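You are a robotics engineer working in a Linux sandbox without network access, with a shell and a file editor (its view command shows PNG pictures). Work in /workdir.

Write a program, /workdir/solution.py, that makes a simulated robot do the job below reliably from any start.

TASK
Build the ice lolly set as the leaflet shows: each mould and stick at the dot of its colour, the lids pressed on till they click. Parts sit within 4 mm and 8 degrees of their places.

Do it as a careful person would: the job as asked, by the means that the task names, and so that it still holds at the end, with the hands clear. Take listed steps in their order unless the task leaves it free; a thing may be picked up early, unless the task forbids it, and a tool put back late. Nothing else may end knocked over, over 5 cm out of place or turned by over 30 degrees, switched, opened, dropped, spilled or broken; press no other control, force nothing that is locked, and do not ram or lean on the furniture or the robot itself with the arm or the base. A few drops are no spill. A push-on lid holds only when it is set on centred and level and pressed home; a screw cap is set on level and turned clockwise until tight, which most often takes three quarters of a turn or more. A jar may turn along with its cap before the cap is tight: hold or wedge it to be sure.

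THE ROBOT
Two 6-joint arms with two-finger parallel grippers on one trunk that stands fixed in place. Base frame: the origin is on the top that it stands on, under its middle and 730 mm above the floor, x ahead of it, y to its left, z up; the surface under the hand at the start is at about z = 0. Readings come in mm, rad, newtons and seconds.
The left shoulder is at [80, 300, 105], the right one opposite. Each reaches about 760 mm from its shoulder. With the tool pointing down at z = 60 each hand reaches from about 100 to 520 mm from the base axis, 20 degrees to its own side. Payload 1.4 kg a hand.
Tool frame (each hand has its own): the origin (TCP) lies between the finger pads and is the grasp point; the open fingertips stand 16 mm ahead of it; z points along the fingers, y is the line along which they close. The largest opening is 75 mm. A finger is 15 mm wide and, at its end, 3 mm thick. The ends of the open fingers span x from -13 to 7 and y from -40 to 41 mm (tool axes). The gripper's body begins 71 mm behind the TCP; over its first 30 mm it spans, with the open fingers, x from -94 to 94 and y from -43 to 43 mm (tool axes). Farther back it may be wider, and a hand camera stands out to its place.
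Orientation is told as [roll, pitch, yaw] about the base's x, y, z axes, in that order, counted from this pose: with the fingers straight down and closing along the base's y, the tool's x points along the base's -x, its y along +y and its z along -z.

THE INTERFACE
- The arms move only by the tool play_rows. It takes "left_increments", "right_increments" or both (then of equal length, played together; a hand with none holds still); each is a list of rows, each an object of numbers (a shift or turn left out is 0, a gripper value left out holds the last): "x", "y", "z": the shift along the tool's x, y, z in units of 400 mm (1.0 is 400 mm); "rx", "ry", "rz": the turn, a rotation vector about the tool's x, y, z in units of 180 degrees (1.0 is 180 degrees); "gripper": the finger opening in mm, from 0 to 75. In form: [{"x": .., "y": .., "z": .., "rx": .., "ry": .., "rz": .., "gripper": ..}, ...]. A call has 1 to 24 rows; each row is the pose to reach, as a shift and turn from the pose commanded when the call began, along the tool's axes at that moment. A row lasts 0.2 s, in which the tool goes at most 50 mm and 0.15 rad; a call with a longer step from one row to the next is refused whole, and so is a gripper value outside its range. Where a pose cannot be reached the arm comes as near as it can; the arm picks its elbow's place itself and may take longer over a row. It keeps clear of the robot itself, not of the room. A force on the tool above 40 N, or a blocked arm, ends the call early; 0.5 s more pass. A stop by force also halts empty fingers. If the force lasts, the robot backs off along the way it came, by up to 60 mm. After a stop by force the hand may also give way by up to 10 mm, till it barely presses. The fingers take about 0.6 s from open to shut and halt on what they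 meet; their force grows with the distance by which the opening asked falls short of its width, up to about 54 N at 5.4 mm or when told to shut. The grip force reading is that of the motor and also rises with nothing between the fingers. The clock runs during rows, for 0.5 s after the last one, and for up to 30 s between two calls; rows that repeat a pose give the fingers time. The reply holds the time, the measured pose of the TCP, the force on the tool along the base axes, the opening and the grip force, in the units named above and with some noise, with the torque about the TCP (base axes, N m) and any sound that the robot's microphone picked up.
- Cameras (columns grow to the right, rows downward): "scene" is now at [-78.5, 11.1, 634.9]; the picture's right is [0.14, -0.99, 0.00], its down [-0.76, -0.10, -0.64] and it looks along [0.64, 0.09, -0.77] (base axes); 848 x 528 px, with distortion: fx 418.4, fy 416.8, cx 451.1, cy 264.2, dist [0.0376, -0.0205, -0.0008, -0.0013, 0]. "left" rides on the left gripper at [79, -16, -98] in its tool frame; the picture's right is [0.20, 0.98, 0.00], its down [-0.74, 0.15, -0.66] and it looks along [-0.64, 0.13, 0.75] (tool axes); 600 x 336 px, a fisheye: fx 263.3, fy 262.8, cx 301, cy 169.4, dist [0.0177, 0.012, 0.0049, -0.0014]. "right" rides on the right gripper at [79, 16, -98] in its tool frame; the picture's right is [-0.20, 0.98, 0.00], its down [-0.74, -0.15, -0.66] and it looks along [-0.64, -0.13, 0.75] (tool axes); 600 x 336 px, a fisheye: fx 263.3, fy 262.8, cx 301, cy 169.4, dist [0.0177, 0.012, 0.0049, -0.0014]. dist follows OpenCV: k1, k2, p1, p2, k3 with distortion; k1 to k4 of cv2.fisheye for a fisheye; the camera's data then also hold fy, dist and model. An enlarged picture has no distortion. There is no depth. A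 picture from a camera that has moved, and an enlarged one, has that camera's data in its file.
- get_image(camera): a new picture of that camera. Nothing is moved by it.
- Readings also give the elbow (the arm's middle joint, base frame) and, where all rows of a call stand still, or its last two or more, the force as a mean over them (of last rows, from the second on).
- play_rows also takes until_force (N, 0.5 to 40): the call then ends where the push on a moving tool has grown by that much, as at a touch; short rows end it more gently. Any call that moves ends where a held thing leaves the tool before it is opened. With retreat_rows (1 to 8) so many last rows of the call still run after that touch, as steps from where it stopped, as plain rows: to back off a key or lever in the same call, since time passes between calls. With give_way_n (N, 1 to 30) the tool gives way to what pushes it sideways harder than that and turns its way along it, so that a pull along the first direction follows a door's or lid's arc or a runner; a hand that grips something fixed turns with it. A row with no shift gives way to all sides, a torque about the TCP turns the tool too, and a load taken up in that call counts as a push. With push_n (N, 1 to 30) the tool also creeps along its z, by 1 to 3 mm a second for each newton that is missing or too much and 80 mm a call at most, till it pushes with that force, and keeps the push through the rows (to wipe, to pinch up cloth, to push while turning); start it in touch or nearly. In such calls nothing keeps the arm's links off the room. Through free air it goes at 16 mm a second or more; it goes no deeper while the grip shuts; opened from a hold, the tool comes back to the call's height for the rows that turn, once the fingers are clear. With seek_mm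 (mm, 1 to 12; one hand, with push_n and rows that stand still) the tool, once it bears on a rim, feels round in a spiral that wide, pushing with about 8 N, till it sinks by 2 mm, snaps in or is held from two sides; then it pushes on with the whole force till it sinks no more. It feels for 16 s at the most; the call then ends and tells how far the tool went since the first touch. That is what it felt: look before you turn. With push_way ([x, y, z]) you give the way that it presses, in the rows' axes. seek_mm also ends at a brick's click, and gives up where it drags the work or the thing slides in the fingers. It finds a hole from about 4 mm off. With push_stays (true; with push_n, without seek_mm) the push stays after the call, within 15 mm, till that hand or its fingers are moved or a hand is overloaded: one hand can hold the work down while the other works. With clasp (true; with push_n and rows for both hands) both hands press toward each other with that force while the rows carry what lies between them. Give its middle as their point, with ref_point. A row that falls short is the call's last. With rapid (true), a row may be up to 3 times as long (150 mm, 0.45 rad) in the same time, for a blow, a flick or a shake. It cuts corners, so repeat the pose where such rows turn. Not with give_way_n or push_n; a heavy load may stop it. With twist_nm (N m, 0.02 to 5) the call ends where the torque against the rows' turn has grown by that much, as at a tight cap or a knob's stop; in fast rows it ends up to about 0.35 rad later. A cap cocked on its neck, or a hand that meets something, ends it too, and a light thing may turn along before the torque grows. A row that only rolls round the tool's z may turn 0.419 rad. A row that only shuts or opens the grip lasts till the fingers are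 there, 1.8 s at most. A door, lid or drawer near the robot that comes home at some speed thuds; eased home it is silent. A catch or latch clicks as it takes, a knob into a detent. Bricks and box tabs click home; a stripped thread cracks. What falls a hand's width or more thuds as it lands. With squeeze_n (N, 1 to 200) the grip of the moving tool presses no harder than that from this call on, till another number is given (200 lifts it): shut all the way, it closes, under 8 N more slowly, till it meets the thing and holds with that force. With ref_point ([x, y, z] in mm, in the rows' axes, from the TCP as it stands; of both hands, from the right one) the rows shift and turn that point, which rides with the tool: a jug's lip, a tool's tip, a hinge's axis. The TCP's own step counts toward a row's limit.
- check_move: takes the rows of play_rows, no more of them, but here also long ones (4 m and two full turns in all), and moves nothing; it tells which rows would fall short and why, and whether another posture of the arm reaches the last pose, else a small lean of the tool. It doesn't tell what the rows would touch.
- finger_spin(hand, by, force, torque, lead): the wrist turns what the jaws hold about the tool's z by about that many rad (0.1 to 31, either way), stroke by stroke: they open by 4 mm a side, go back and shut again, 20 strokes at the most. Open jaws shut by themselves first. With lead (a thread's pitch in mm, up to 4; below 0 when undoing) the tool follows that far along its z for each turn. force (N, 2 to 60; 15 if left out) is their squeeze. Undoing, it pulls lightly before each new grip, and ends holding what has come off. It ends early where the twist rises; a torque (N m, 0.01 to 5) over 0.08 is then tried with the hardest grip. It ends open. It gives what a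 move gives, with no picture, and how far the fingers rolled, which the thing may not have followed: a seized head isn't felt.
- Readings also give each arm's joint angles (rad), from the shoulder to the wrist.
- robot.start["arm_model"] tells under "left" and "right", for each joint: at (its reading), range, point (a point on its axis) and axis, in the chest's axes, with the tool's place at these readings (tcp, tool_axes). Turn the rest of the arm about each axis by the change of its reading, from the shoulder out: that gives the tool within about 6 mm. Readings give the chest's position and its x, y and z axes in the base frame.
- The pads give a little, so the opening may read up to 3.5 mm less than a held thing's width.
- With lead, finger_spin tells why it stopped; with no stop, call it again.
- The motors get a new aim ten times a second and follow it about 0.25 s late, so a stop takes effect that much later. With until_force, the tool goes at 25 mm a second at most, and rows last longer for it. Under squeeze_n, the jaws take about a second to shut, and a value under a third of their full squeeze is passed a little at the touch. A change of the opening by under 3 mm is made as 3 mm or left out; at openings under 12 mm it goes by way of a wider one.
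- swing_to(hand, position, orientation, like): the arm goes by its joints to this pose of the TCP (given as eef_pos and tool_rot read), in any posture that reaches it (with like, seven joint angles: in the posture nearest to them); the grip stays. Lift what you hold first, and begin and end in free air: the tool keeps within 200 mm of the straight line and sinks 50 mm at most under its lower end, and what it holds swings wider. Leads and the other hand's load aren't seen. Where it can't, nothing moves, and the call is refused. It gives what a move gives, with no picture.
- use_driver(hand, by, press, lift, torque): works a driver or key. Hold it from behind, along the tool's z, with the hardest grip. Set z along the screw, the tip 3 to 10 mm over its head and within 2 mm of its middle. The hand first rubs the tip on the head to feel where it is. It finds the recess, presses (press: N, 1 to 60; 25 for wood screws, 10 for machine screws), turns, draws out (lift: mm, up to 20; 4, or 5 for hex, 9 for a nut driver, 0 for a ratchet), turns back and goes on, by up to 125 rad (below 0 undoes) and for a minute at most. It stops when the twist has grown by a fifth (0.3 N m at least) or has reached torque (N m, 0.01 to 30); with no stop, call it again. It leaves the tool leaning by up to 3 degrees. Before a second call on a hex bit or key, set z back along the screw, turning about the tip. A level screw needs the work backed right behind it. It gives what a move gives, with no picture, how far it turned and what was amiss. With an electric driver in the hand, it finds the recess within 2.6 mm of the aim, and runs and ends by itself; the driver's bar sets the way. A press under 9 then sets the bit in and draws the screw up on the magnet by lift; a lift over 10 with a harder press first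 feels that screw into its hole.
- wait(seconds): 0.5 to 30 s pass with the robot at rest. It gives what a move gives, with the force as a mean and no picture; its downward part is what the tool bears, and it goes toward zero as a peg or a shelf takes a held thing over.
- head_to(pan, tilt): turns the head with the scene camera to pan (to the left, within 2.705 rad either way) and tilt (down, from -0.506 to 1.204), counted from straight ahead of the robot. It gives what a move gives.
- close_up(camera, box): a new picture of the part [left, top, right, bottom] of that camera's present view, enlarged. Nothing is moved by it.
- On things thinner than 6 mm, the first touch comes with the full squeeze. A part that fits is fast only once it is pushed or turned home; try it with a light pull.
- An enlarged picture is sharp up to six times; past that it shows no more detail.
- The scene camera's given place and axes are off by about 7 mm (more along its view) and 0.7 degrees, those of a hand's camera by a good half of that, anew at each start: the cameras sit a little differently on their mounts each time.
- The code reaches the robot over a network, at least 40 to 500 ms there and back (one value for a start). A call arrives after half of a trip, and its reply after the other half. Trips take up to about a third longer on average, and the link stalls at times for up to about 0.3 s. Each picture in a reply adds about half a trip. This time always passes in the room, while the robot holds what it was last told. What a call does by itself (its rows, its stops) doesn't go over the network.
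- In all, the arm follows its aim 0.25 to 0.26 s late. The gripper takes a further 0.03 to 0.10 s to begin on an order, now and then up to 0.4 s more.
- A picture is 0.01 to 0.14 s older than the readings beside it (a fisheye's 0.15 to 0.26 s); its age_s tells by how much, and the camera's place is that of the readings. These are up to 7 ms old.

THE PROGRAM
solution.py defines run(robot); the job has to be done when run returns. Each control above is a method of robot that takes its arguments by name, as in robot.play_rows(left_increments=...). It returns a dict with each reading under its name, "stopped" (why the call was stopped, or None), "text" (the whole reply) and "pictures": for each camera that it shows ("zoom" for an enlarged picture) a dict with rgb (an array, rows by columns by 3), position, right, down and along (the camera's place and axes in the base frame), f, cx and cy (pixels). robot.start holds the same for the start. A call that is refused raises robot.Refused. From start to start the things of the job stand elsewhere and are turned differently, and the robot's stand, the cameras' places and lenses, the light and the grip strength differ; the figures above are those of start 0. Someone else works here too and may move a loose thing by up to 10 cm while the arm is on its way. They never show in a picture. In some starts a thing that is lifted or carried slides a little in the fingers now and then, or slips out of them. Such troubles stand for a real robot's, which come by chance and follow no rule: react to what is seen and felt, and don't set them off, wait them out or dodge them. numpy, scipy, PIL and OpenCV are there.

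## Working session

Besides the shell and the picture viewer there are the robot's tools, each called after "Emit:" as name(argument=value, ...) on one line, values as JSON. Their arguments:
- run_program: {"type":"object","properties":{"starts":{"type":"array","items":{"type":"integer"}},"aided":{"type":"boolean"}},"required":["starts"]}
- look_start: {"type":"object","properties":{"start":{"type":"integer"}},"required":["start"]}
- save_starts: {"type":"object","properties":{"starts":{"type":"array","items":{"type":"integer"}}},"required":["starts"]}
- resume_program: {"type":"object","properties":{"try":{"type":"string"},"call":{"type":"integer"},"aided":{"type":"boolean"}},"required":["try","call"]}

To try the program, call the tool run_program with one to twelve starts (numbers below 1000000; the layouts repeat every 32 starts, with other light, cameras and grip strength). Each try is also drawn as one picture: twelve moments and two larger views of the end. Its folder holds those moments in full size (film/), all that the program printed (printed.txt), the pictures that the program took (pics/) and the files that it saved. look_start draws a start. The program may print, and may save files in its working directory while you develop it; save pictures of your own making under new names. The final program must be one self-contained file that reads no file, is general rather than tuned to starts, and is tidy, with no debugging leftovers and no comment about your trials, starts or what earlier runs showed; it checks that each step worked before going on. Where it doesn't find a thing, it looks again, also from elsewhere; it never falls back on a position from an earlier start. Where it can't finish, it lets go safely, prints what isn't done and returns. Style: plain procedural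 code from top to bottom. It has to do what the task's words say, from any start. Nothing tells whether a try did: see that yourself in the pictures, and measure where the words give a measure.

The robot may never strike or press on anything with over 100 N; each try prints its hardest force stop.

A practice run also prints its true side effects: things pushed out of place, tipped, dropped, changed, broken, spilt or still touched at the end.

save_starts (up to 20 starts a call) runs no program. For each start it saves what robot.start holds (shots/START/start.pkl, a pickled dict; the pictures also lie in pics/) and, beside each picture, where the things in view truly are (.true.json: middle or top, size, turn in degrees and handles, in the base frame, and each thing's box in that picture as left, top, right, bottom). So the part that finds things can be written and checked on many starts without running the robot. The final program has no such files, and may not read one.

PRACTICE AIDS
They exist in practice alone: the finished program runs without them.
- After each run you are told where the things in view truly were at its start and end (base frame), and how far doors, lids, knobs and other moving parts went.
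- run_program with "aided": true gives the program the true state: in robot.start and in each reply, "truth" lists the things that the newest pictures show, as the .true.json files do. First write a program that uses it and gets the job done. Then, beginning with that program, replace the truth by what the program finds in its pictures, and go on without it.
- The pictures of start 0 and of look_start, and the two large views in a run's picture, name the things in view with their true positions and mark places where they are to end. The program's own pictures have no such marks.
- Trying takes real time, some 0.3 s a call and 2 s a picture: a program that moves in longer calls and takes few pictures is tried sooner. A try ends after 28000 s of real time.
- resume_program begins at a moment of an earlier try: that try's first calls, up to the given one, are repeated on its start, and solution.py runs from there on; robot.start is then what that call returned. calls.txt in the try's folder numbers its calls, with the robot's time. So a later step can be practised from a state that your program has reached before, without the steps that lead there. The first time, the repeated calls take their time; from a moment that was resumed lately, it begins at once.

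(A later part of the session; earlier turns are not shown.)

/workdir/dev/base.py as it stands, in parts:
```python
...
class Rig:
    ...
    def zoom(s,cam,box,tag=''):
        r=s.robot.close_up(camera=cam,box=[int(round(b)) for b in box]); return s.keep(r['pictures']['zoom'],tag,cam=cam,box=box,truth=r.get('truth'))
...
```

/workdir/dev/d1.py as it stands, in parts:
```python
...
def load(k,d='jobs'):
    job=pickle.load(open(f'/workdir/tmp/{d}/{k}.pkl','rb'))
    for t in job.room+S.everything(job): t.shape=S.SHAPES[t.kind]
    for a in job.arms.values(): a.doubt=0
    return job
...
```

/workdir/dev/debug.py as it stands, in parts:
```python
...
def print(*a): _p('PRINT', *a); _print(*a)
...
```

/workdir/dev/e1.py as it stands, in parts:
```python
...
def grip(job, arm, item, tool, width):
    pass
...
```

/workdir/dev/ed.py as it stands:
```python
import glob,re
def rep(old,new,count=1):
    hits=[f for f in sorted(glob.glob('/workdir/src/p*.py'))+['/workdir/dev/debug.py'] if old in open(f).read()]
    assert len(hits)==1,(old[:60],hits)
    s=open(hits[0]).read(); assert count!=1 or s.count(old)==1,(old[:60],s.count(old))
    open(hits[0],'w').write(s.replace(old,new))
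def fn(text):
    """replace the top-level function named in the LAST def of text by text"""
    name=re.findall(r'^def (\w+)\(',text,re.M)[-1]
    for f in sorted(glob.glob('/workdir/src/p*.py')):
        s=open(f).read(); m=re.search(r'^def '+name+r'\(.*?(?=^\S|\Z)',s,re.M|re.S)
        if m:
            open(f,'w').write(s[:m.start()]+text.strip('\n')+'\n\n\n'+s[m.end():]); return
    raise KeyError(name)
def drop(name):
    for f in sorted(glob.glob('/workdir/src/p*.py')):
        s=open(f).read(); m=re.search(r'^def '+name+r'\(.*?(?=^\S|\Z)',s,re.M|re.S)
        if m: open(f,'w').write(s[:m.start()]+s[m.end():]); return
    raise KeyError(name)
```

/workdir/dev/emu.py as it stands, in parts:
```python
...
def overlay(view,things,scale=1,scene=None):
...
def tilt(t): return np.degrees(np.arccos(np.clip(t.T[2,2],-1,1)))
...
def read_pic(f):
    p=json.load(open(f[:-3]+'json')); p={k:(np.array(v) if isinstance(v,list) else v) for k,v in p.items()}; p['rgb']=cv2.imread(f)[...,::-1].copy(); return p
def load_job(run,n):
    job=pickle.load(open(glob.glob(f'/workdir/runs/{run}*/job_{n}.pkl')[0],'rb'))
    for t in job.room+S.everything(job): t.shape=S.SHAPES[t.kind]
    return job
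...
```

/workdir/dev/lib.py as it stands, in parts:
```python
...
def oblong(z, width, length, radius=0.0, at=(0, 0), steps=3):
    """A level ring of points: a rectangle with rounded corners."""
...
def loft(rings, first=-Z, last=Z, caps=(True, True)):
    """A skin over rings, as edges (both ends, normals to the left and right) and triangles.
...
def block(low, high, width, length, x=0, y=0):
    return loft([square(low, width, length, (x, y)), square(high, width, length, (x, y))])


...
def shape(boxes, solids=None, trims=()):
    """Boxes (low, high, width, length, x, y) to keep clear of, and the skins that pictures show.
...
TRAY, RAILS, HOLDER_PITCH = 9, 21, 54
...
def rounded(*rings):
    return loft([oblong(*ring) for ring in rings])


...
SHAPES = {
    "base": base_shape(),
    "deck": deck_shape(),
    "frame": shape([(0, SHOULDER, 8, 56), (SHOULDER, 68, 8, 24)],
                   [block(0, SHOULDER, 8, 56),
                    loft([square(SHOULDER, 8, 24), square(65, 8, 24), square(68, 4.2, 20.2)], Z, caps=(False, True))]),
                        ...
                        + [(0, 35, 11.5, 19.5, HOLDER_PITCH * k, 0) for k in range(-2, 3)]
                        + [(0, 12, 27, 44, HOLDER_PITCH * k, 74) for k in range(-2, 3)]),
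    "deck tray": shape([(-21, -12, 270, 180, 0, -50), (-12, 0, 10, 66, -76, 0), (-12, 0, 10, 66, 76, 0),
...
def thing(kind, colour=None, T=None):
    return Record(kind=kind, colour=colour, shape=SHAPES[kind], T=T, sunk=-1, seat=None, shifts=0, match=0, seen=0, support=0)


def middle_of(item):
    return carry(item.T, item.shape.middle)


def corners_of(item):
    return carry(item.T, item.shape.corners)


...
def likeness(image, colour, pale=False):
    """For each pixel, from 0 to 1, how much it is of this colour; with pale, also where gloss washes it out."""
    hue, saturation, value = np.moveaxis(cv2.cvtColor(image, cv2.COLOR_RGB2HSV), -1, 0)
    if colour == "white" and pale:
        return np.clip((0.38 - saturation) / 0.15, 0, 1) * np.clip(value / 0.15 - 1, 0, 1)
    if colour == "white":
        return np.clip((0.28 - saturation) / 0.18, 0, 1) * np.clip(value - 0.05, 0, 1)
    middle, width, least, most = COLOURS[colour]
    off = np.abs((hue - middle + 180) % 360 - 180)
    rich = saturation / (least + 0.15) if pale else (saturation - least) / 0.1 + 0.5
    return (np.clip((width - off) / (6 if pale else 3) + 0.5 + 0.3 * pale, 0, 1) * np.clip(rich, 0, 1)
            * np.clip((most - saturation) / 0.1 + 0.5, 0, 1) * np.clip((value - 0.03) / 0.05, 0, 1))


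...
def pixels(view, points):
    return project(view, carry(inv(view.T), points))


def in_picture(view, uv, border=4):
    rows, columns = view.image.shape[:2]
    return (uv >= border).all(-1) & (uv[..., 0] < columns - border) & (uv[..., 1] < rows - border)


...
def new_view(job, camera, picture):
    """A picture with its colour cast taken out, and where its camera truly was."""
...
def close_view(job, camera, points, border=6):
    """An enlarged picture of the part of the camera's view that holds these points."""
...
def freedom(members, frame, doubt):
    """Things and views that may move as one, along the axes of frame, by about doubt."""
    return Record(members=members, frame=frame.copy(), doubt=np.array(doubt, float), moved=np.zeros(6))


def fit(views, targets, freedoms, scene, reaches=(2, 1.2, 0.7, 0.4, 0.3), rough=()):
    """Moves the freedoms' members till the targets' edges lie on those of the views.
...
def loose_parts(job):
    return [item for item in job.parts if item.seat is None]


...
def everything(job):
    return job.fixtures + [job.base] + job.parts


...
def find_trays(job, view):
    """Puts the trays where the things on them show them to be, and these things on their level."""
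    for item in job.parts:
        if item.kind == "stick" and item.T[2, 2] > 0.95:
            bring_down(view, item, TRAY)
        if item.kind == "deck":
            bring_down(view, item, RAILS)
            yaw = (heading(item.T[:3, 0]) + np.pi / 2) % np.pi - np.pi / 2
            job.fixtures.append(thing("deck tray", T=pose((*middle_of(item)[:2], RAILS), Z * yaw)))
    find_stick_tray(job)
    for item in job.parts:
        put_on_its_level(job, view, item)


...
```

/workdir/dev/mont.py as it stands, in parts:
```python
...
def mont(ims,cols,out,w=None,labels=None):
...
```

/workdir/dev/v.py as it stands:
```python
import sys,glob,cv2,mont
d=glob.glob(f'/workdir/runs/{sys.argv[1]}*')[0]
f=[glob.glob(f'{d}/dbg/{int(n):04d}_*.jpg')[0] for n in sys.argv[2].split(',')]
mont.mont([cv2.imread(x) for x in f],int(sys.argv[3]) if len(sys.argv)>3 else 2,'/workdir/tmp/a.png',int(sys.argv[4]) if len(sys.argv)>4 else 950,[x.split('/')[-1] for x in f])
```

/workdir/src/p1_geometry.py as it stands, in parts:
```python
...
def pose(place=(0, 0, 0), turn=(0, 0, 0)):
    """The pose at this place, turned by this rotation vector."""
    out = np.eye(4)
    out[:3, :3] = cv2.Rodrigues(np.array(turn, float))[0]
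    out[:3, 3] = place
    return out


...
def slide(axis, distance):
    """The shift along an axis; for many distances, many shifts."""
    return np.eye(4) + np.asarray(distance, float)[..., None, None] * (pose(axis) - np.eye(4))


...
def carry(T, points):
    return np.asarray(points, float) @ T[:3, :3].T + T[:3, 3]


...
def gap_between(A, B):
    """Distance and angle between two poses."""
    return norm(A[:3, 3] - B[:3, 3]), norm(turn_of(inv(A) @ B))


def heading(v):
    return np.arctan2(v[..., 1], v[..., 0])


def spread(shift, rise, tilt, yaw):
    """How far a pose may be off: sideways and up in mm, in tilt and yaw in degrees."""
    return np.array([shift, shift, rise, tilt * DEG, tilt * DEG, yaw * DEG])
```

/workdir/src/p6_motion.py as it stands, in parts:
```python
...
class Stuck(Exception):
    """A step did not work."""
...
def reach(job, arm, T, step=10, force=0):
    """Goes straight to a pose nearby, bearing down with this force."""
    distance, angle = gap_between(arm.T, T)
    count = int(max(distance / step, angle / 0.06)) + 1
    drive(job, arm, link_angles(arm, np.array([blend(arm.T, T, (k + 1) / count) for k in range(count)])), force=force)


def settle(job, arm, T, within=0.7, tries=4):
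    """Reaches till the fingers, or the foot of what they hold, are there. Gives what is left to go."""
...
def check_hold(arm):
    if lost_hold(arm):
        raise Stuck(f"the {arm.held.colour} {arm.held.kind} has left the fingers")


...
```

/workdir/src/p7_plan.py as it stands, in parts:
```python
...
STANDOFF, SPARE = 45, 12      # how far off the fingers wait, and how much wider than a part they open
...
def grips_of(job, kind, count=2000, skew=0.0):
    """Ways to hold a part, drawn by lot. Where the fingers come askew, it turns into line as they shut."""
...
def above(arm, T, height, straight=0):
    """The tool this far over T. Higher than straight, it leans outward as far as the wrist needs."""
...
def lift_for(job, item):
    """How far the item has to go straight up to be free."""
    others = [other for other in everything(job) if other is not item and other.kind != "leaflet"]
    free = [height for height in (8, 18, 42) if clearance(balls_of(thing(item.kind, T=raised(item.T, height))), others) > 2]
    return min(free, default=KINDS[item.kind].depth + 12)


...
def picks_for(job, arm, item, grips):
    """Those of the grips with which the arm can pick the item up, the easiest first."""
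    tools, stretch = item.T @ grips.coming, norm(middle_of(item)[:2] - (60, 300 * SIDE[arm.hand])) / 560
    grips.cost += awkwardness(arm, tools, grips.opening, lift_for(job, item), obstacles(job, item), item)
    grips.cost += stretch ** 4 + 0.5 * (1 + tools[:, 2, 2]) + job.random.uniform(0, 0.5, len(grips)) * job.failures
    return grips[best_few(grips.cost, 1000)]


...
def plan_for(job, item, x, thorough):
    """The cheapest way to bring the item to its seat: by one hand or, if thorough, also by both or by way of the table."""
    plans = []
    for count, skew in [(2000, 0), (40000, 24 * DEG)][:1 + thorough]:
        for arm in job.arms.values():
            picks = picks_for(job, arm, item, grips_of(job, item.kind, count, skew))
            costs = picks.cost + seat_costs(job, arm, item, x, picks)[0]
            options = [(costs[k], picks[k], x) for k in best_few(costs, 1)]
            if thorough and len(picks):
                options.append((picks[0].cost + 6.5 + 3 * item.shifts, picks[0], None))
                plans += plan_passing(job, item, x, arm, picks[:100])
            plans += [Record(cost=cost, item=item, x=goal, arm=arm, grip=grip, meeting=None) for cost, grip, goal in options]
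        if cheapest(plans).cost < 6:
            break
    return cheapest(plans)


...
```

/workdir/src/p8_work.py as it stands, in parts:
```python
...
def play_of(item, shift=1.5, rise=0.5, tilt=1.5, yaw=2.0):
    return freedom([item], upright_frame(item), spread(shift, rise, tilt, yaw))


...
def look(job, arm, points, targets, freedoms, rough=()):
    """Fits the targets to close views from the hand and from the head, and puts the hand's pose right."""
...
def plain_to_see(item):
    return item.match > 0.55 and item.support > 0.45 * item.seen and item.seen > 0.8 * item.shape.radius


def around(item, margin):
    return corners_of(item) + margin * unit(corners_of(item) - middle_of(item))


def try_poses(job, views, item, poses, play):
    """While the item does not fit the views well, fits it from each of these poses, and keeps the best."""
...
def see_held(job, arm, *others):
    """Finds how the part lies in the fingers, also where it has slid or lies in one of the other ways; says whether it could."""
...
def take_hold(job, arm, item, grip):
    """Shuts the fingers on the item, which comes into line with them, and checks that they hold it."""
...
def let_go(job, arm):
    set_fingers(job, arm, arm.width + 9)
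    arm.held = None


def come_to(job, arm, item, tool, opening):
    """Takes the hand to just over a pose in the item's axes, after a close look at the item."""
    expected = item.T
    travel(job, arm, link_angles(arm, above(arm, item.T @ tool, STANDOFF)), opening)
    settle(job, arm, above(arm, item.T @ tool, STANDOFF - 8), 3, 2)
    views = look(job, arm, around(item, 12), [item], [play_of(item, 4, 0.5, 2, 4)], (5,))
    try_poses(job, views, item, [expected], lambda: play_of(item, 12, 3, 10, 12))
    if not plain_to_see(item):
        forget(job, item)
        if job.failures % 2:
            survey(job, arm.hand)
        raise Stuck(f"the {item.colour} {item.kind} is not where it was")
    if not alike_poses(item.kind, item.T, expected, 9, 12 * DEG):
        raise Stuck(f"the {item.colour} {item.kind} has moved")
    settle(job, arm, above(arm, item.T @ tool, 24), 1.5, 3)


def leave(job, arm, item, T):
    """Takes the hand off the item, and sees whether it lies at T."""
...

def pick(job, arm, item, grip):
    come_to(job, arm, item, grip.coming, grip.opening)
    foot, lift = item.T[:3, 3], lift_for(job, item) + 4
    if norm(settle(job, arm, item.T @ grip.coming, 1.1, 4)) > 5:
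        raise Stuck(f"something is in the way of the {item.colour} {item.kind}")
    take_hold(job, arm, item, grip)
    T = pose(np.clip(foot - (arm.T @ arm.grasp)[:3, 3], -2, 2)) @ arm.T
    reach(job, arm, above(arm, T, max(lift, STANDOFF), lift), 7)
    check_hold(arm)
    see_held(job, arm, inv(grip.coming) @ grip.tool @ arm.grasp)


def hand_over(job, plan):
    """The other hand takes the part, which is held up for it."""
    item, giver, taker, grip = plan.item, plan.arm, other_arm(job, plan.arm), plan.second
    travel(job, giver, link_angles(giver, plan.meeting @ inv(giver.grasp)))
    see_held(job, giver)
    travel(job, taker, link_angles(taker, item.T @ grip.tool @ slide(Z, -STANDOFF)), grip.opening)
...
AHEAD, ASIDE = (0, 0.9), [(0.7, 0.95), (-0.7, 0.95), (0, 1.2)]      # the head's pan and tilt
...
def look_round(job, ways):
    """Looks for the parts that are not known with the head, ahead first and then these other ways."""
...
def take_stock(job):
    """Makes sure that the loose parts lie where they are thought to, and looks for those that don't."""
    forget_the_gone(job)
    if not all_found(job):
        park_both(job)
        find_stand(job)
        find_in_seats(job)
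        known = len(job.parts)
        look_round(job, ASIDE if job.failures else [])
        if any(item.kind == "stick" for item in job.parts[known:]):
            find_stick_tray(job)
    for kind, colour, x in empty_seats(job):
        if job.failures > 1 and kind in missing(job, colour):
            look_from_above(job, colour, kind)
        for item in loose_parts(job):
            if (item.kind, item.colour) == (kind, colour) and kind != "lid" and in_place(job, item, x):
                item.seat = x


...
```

```bash
cd /workdir/dev; cat > y1.py <<'E'
from emu import *
S.SHAPES['holders']=S.shape([(0,35,230,20)],[S.block(0,35,11.5,19.5,54*k,0) for k in range(-2,3)]+[S.block(0,12,27,44,54*k,74) for k in range(-2,3)])
ims=[]
for run in sys.argv[1:]:
    n=min(int(f.split('_')[-1][:-4]) for f in glob.glob(f'/workdir/runs/{run}/job_*.pkl'))
    job=load_job(run,n); tray=[t for t in job.fixtures if t.kind=='stick tray'][0]
    P=[read_pic(f) for f in sorted(glob.glob(f'/workdir/runs/{run}/pics/0[0-2]*zoom.png'))]
    views=[S.new_view(job,'scene',p) for p in P]
    h=S.thing('holders','white',tray.T)
    view=max(views,key=lambda v:S.in_picture(v,S.pixels(v,S.corners_of(h))).mean())
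    f=S.freedom([h],tray.T,S.spread(6,0.01,0.002,2)); t0=time.time()
    S.fit([view],[h],[f],[t for t in S.everything(job) if t is not tray],(4,3,2,1.2,0.7,0.4,0.3))
    print(run,np.r_[f.moved[:3],np.degrees(f.moved[3:])],f'{h.match:.2f} {h.seen:.0f} {h.support:.0f} {time.time()-t0:.1f}s',[S.carry(np.linalg.inv(h.T),t.T[:3,3]) for t in job.parts if t.kind=='stick'])
    ims.append(overlay(view,[h],1.1,[t for t in S.everything(job) if t is not tray]))
mont.mont(ims,2,'/workdir/tmp/a.png')
E
python3 y1.py 043_start69 043_start64 043_start66 043_start71; grep -n "stick 0.44/199\|stick 0.55/44\|stick 0.60/42" ../runs/04[3]*/log.txt ../runs/036*/log.txt | cut -c1-200
```

```text
043_start69 [-0.9  1.3  0.  -0.  -0.  -0.5] 0.50 1125 74 0.0s [array([-107.1,   -2.1,   -0. ]), array([ 1.1, -1.2, -0. ]), array([109. ,  -0.4,  -0. ]), array([-53.1,  -1.7,  -0. ]), array([53.3, -0.9, -0. ])]
043_start64 [-0.7  0.2  0.   0.  -0.   0.1] 0.58 1215 235 0.0s [array([-107.3,   -0. ,    0. ]), array([ 0.7, -0.1, -0. ]), array([108.7,  -0.4,  -0. ]), array([-53.3,  -0.1,  -0. ]), array([53.1, -0.2, -0. ])]
043_start66 [-0.6  0.2  0.   0.  -0.   0.1] 0.62 1265 331 0.0s [array([-107.5,   -0.1,    0. ]), array([ 0.6, -0.2, -0. ]), array([108.8,  -0.3,  -0. ]), array([-53.4,  -0.1,  -0. ]), array([52.9, -0.3, -0. ])]
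043_start71 [-0.6  0.1  0.   0.  -0.  -0.1] 0.67 1292 468 0.0s [array([-107.4,   -0.2,    0. ]), array([ 1., -0., -0.]), array([109.1,   0. ,  -0. ]), array([-53.4,  -0.2,   0. ]), array([53.3, -0. , -0. ])]
../runs/043_start68/log.txt:366:[567 697s 606r]   look see_held hand [-0. -0.  0.  0.  0.  0.] | [-0.3  0.   0.2  0.7 -0.8  0.2] | stick 0.60/42
../runs/043_start68/log.txt:370:[573 702s 613r]   look see_held hand [ 0. -0. -0.  0.  0.  0.] | [ 0.   0.  -0.   0.4 -0.1 -0.3] | stick 0.55/44
../runs/043_start69/log.txt:357:[564 620s 589r]   look see_held hand [ 0.  -0.2 -0.2 -0.1  0.1 -0.1] | [ 0.3  1.5  5.   0.6 -8.3  2.6] | stick 0.44/199
```

View /workdir/tmp/a.png

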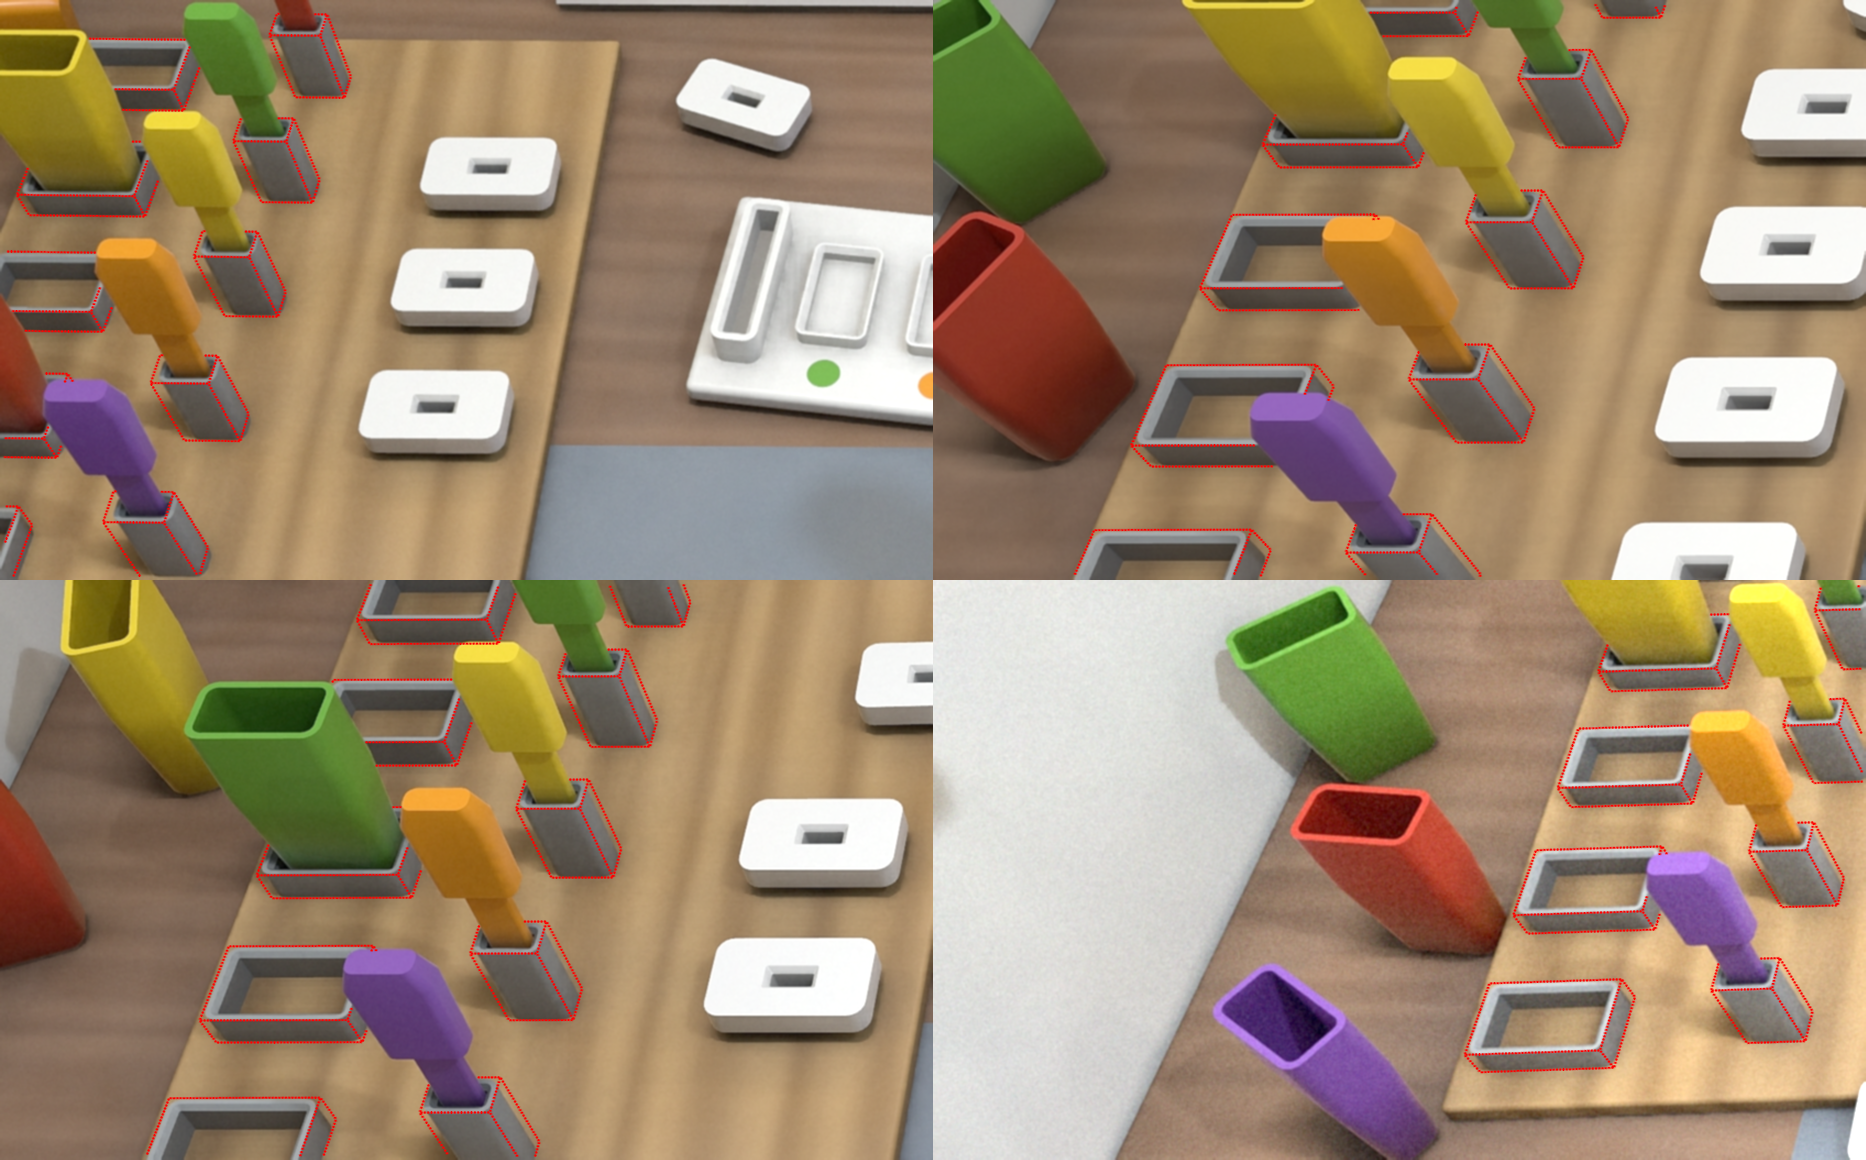

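```bash
cd /workdir/dev; python3 - <<'E'
from ed import *
rep('''    if colour == "white" and pale:
''','''    if colour == "grey" or colour == "white" and pale:
''')
E
cat > y1.py <<'E'
from emu import *
def holders(w=11.5,l=19.5,r=3,h=35,W=27,L=44,R=4,H=12,y=74):
    return S.shape([(0,35,243,110,0,42)],[S.loft([S.oblong(z,*size,(54*k,yy),2) for z in (0,hh)]) for size,hh,yy in (((w,l,r),h,0),((W,L,R),H,y)) for k in range(-2,3)])
data=[]
for run in sys.argv[1:]:
    n=min(int(f.split('_')[-1][:-4]) for f in glob.glob(f'/workdir/runs/{run}/job_*.pkl'))
    job=load_job(run,n); tray=[t for t in job.fixtures if t.kind=='stick tray'][0]
    P=[read_pic(f) for f in sorted(glob.glob(f'/workdir/runs/{run}/pics/0[0-2]*zoom.png'))]
    views=[S.new_view(job,'scene',p) for p in P]
    S.SHAPES['holders']=holders(); h=S.thing('holders','grey',tray.T)
    views.sort(key=lambda v:-S.in_picture(v,S.pixels(v,S.corners_of(h))).mean())
    data.append((run,job,tray,views[:1]))
def trial(p,show=False):
    S.SHAPES['holders']=holders(**p); tot=0; ims=[]
    for run,job,tray,views in data:
        h=S.thing('holders','grey',tray.T); f=S.freedom([h],tray.T,S.spread(6,0.01,0.002,2)); sc=[t for t in S.everything(job) if t is not tray]
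        S.fit(views,[h],[f],sc,(4,3,2,1.2,0.7,0.4,0.3)); tot+=h.match
        if show:
            print(run,np.round(np.r_[f.moved[:3],np.degrees(f.moved[3:])],2),f'{h.match:.2f} {h.seen:.0f} {h.support:.0f}',[S.carry(np.linalg.inv(h.T),t.T[:3,3])[:2] for t in job.parts if t.kind=='stick'])
            ims.append(overlay(views[0],[h],1.1,sc))
    if show: mont.mont(ims,2,'/workdir/tmp/a.png')
    return tot/len(data)
p=dict(w=11.5,l=19.5,r=3,h=35,W=27,L=44,R=4,H=12,y=74); best=trial(p)
for it in range(2):
  for k in p:
    for d in (0.6,-0.6):
        while 1:
            q=dict(p); q[k]=round(q[k]+d,1); m=trial(q)
            if m>best+0.001: best,p=m,q
            else: break
  print(p,best)
trial(p,True)
E
python3 y1.py 043_start69 043_start64 043_start66 043_start71
```

```text
{'w': 10.9, 'l': 18.9, 'r': 3, 'h': 35.6, 'W': 27, 'L': 44, 'R': 4, 'H': 12, 'y': 74} 0.9839978080349735
{'w': 10.9, 'l': 18.9, 'r': 3, 'h': 35.6, 'W': 27, 'L': 44, 'R': 4, 'H': 12, 'y': 74} 0.9839978080349735
043_start69 [-0.8 -0.1  0.   0.  -0.  -0.1] 0.98 844 1062 [array([-107.3,   -0.1]), array([0.9, 0.1]), array([108.9,   0.2]), array([-53.3,  -0. ]), array([53.2,  0.1])]
043_start64 [-0.9 -0.1  0.   0.  -0.  -0. ] 0.99 862 1134 [array([-107.1,   -0. ]), array([0.9, 0.1]), array([108.9,   0.2]), array([-53.1,   0.1]), array([53.3,  0.2])]
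043_start66 [-0.7 -0.1  0.   0.  -0.  -0.1] 0.99 915 1199 [array([-107.4,   -0. ]), array([0.7, 0.1]), array([108.9,   0.2]), array([-53.2,   0.1]), array([53.1,  0.1])]
043_start71 [-0.7 -0.1  0.   0.  -0.  -0.1] 0.98 917 1237 [array([-107.3,   -0.2]), array([1.1, 0.2]), array([109.2,   0.3]), array([-53.3,  -0.1]), array([53.4,  0.2])]
```

View /workdir/tmp/a.png

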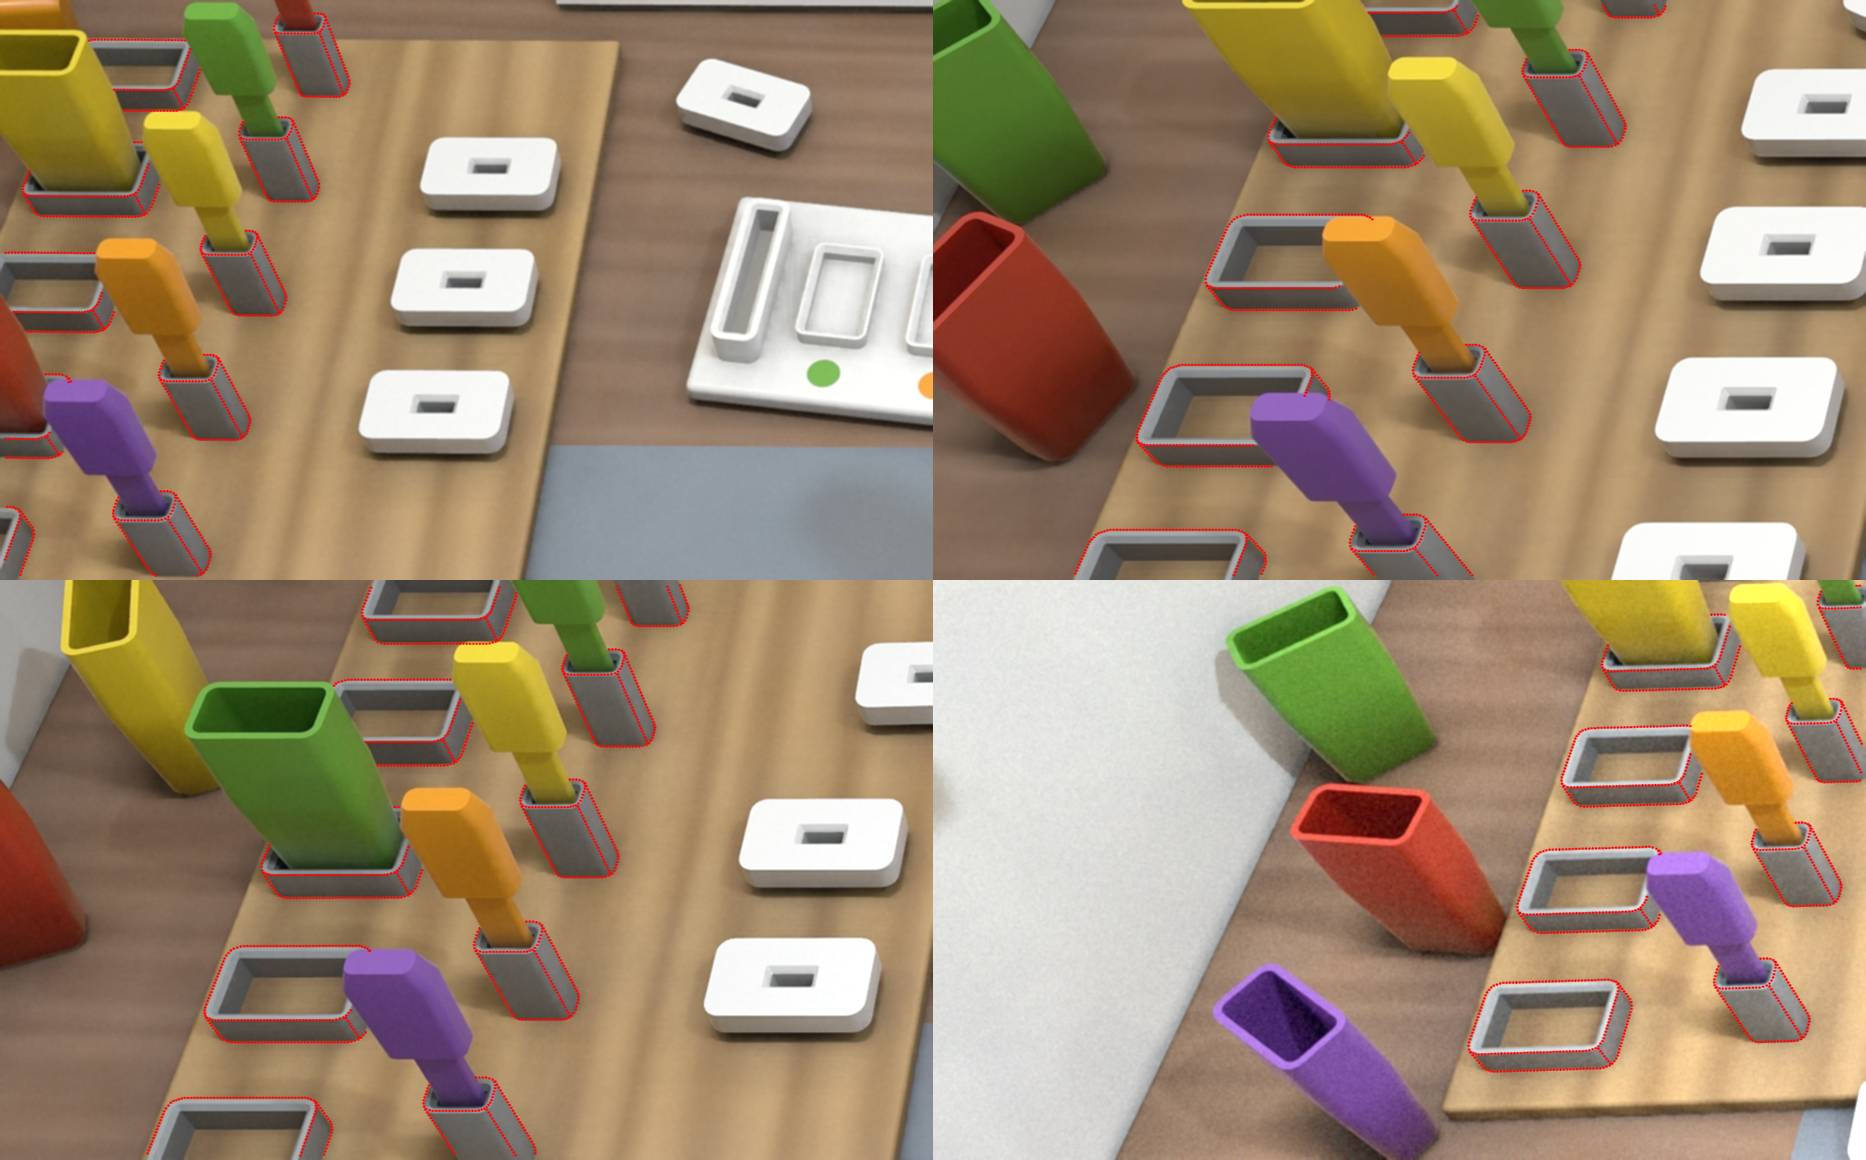

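```bash
cd /workdir/dev; python3 - <<'E'
from ed import *
rep('''                        + [(0, 12, 27, 44, HOLDER_PITCH * k, 74) for k in range(-2, 3)]),''',
'''                        + [(0, 12, 27, 44, HOLDER_PITCH * k, 74) for k in range(-2, 3)],
                        [rounded(*[(z, *size, (HOLDER_PITCH * k, y), 2) for z in (0, height)]) for k in range(-2, 3)
                         for size, y, height in (((11, 19, 3), 0, 35.5), ((27, 44, 4), 74, 12))]),''')
fn('''
def in_holder(item):
    return item.kind == "stick" and item.T[2, 2] > 0.95 and item.T[2, 3] < 3 * TRAY


def find_stick_tray(job):
    """Finds this tray by its grey holders, which the sticks lead to, and squares the sticks to it; says whether it could."""
    sticks = sorted(filter(in_holder, loose_parts(job)), key=lambda stick: stick.T[0, 3])
    before = [tray for tray in job.fixtures if tray.kind == "stick tray"]
    starts, scene = [tray.T for tray in before], [item for item in everything(job) if item.kind != "stick tray"]
    if sticks:
        first, last = middle_of(sticks[0]), middle_of(sticks[-1])
        along = last - first if len(sticks) > 1 else sticks[0].T[:3, 0] * sticks[0].T[0, 0]
        starts += list(pose((*first[:2], TRAY), Z * heading(along)) @ slide(X, HOLDER_PITCH * np.arange(len(sticks) - 3, 3)))
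    if not starts:
        return False
    trials = [thing("stick tray", "grey", T) for T in starts]
    view = close_view(job, "scene", np.vstack([corners_of(tray) for tray in trials]))
    for tray in trials:
        fit([view], [tray], [freedom([tray], tray.T, spread(8, 0.01, 0.002, 4))], scene, (4, 3, 2, 1.2, 0.7, 0.4), (8, 5))
    tray = max(trials, key=lambda tray: tray.support - gap_between(tray.T, starts[0])[0])
    if plain_to_see(tray) or not before:
        job.fixtures = [item for item in job.fixtures if item.kind != "stick tray"] + [tray]
        for stick in sticks:
            stick.T = tray.T @ slide(X, HOLDER_PITCH * round(carry(inv(tray.T), middle_of(stick))[0] / HOLDER_PITCH))
    return plain_to_see(tray)
''')
rep('''        if item.kind == "stick" and item.T[2, 2] > 0.95:
            bring_down''','''        if in_holder(item):
            bring_down''')
rep('''    views = look(job, arm, around(item, 12), [item], [play_of(item, 4, 0.5, 2, 4)], (5,))
    try_poses(job, views, item, [expected], lambda: play_of(item, 12, 3, 10, 12))''',
'''    loose = 0.1 if in_holder(item) else 1
    views = look(job, arm, around(item, 12), [item], [play_of(item, 4, 0.5, 2 * loose, 4 * loose)], (5,))
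    try_poses(job, views, item, [expected], lambda: play_of(item, 12, 3, 10 * loose, 12 * loose))''')
fn('''
def pick(job, arm, item, grip):
    come_to(job, arm, item, grip.coming, grip.opening)
    lying, lift, may_jam = item.T, lift_for(job, item) + 4, in_holder(item)
    if norm(settle(job, arm, lying @ grip.coming, 1.1, 4)) > 5:
        raise Stuck(f"something is in the way of the {item.colour} {item.kind}")
    take_hold(job, arm, item, grip)
    T = pose(np.clip((lying - arm.T @ arm.grasp)[:3, 3], -2, 2)) @ arm.T
    reach(job, arm, above(arm, T, max(lift, STANDOFF), lift), 7)
    check_hold(arm)
    see_held(job, arm, inv(grip.coming) @ grip.tool @ arm.grasp)
    if may_jam and item.match < 0.72 and not find_stick_tray(job):
        settle(job, arm, T, 1.5, 2)
        let_go(job, arm)
        leave(job, arm, item, lying)
        raise Stuck(f"the {item.colour} stick jams in its holder and lifts the tray")
''')
rep('''        known = len(job.parts)
        look_round(job, ASIDE if job.failures else [])
        if any(item.kind == "stick" for item in job.parts[known:]):
            find_stick_tray(job)
''','''        look_round(job, ASIDE if job.failures else [])
    find_stick_tray(job)
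''')
rep('''            picks = picks_for(job, arm, item, grips_of(job, item.kind, count, skew))''','''            picks = picks_for(job, arm, item, grips_of(job, item.kind, count, skew * (not in_holder(item))))''')
E
cat > y2.py <<'E'
from emu import *
for f in sorted(glob.glob('/workdir/tmp/jobs2/*')):
    job=pickle.load(open(f,'rb'))
    for t in job.parts: t.shape=S.SHAPES[t.kind]
    print(f.split('/')[-1],[ (round(t.T[2,3]),round(tilt(t))) for t in job.parts if t.kind=='stick' and not S.in_holder(t)], [(round(tilt(t))) for t in job.parts if t.kind=='lid' and tilt(t)>1],end=' | ')
E
python3 y2.py; sed -n 376,402p ../runs/043_start71/log.txt | cut -c1-200; ls ../runs/043_start71/dbg | sed -n '/05[7-9]\|06[0-7]/p' | paste -sd' '
```

```text
0.pkl [] [] | 1.pkl [] [] | 10.pkl [] [] | 11.pkl [] [10] | 12.pkl [] [] | 13.pkl [] [] | 14.pkl [] [] | 15.pkl [] [] | 16.pkl [] [] | 17.pkl [] [] | 18.pkl [] [] | 19.pkl [] [] | 2.pkl [] [] | 20.pkl [] [] | 21.pkl [] [] | 22.pkl [] [] | 23.pkl [] [41] | 24.pkl [] [] | 25.pkl [] [] | 26.pkl [] [] | 27.pkl [] [] | 28.pkl [] [31] | 29.pkl [] [] | 3.pkl [] [] | 30.pkl [] [] | 31.pkl [] [11] | 4.pkl [] [] | 5.pkl [] [] | 6.pkl [] [] | 7.pkl [] [32] | 8.pkl [] [] | 9.pkl [] [] | [631 814s 764r] FORGET leave white lid [207.1   8.1   7.4] yaw -63.2 tilt 5.7 m 0.57/428
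[632 814s 765r]     route right 59 gaps 51 51 80 [ 0.  -0.6  1.2  1.4  0.   0. ]
[635 820s 770r]   stand [ 0.1 -0.5  0.   0.   0.   0.2] 0.35
[638 820s 773r] survey ('scene',) missing []
[638 820s 773r]     white lid [208.9   8.5   7.5] yaw -243.0 tilt 180.0 m 0.79/234
[638 820s 779r] PLAN white lid [208.9   8.5   7.5] yaw -243.0 tilt 180.0 m 0.79/234 x -60 right cost 6.6 skew 0 tilt 8 ['28 [ 0.   0.2 -2.5] [0.  0.1 1. ]', '48 [-4.   0.  15.4] [ 0.4  0.  -0.9]'] mee
[638 820s 779r]     route right 52 gaps 80 38 38 [ 1.   0.5  1.4  1.3  0.1 -0.5]
[640 833s 783r]     settle (3, 2) x 1 z 54.5 left [0.6 0.3 0.7] 0.3deg F [0.1 1.  1.2]
[642 833s 785r]   look come_to hand [-0.7 -1.1 -1.3 -0.   0.   0. ] | [ 0.1  0.1  0.2 -1.1 -0.5  0.1] | lid 0.96/262
[643 835s 785r]     settle (1.5, 3) x 1 z 41.6 left [0.9 0.7 0.7] 0.3deg F [-0.6 -3.3  0.1]
[645 838s 786r]     settle (1.1, 4) x 2 z 17.6 left [-0.1 -0.7 -1.8] 0.3deg F [-1.  -0.6  1.6]
[646 840s 787r]     fingers 0 45 -> 26.9 41.8
[649 842s 791r]   look see_held hand [-0.5  0.7  0.2  0.   0.  -0. ] | [ 0.2  0.3 -1.3 -0.4  0.7  0.1] | lid 0.73/189
[649 842s 792r]     route right 55 gaps 48 48 80 [ 0.5 -0.4  2.3 -0.3  0.9 -0. ]
[652 848s 797r]   look see_held hand [-0.  -1.3 -0.4  0.1  0.   0.2] | [-0.  -0.1  0.1 -0.7 -0.2 -0.4] | lid 0.76/151
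[652 848s 798r]     route left 47 gaps 79 27 27 [-0.3 -0.3  2.2 -0.1 -1.   1.4]
[655 854s 803r]   look hand_over hand [-2.5 -2.3  2.  -0.1  0.2 -0.2] | [ 1.7  0.1 -2.6  0.2  0.3  0.9] | lid 0.44/169
[655 854s 803r] PRINT Trying again: the left camera does not make out the white lid
[656 857s 805r]     route left 48 gaps 23 23 80 [ 0.  -0.6  1.2  1.4  0.   0. ]
[659 862s 810r]   look see_held hand [-0.4 -0.3 -0.5  0.   0.1  0.1] | [-2.5  1.8 -0.4  0.4 -0.  -0.1] | lid 0.77/151
[659 862s 811r]     route right 9 gaps 80 80 80 [ 0.5 -0.   2.1 -0.5  1.  -0.2]
[662 865s 815r]   look see_held hand [-2.6 -0.7 -2.5 -0.   0.1  0.4] | [-0.1 -0.2  0.3 -0.3 -0.1  0.3] | lid 0.73/164
[662 865s 816r]     route left 45 gaps 80 26 26 [-0.1 -0.3  2.2  0.1 -1.1  1.3]
[665 871s 821r]   look hand_over hand [ 2.4 -1.2  2.3 -0.1  0.2  0.2] | [-0.9  0.2 -0.5 -0.1 -0.7 -0.2] | lid 0.91/63
[668 875s 823r]     settle (1.5, 3) x 3 z 262.0 left [ 0.6  3.9 -1.6] 0.6deg F [ 2.9 -1.4  0. ]
[671 878s 825r]     settle (0.8, 3) x 3 z 257.5 left [ 2.1  3.7 -2.7] 0.7deg F [-0.8  0.7  0.6]
[671 878s 825r] PRINT Trying again: the hands are in each other's way
0572_come_to.jpg 0578_see_held.jpg 0582_see_held.jpg 0585_hand_over.jpg 0597_see_held.jpg 0603_aim.jpg 0605_see_held.jpg 0610_aim.jpg 0621_see_held.jpg 0631_leave.jpg 0642_come_to.jpg 0649_see_held.jpg 0652_see_held.jpg 0655_hand_over.jpg 0659_see_held.jpg 0662_see_held.jpg 0665_hand_over.jpg 0676_see_held.jpg 0679_see_held.jpg 1060_place.jpg 1065_come_to.jpg
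```

```bash
cd /workdir/dev; python3 v.py 043_start71 572,578,585,597,603,642,649,655 2 950
```

```text
(no output)
```

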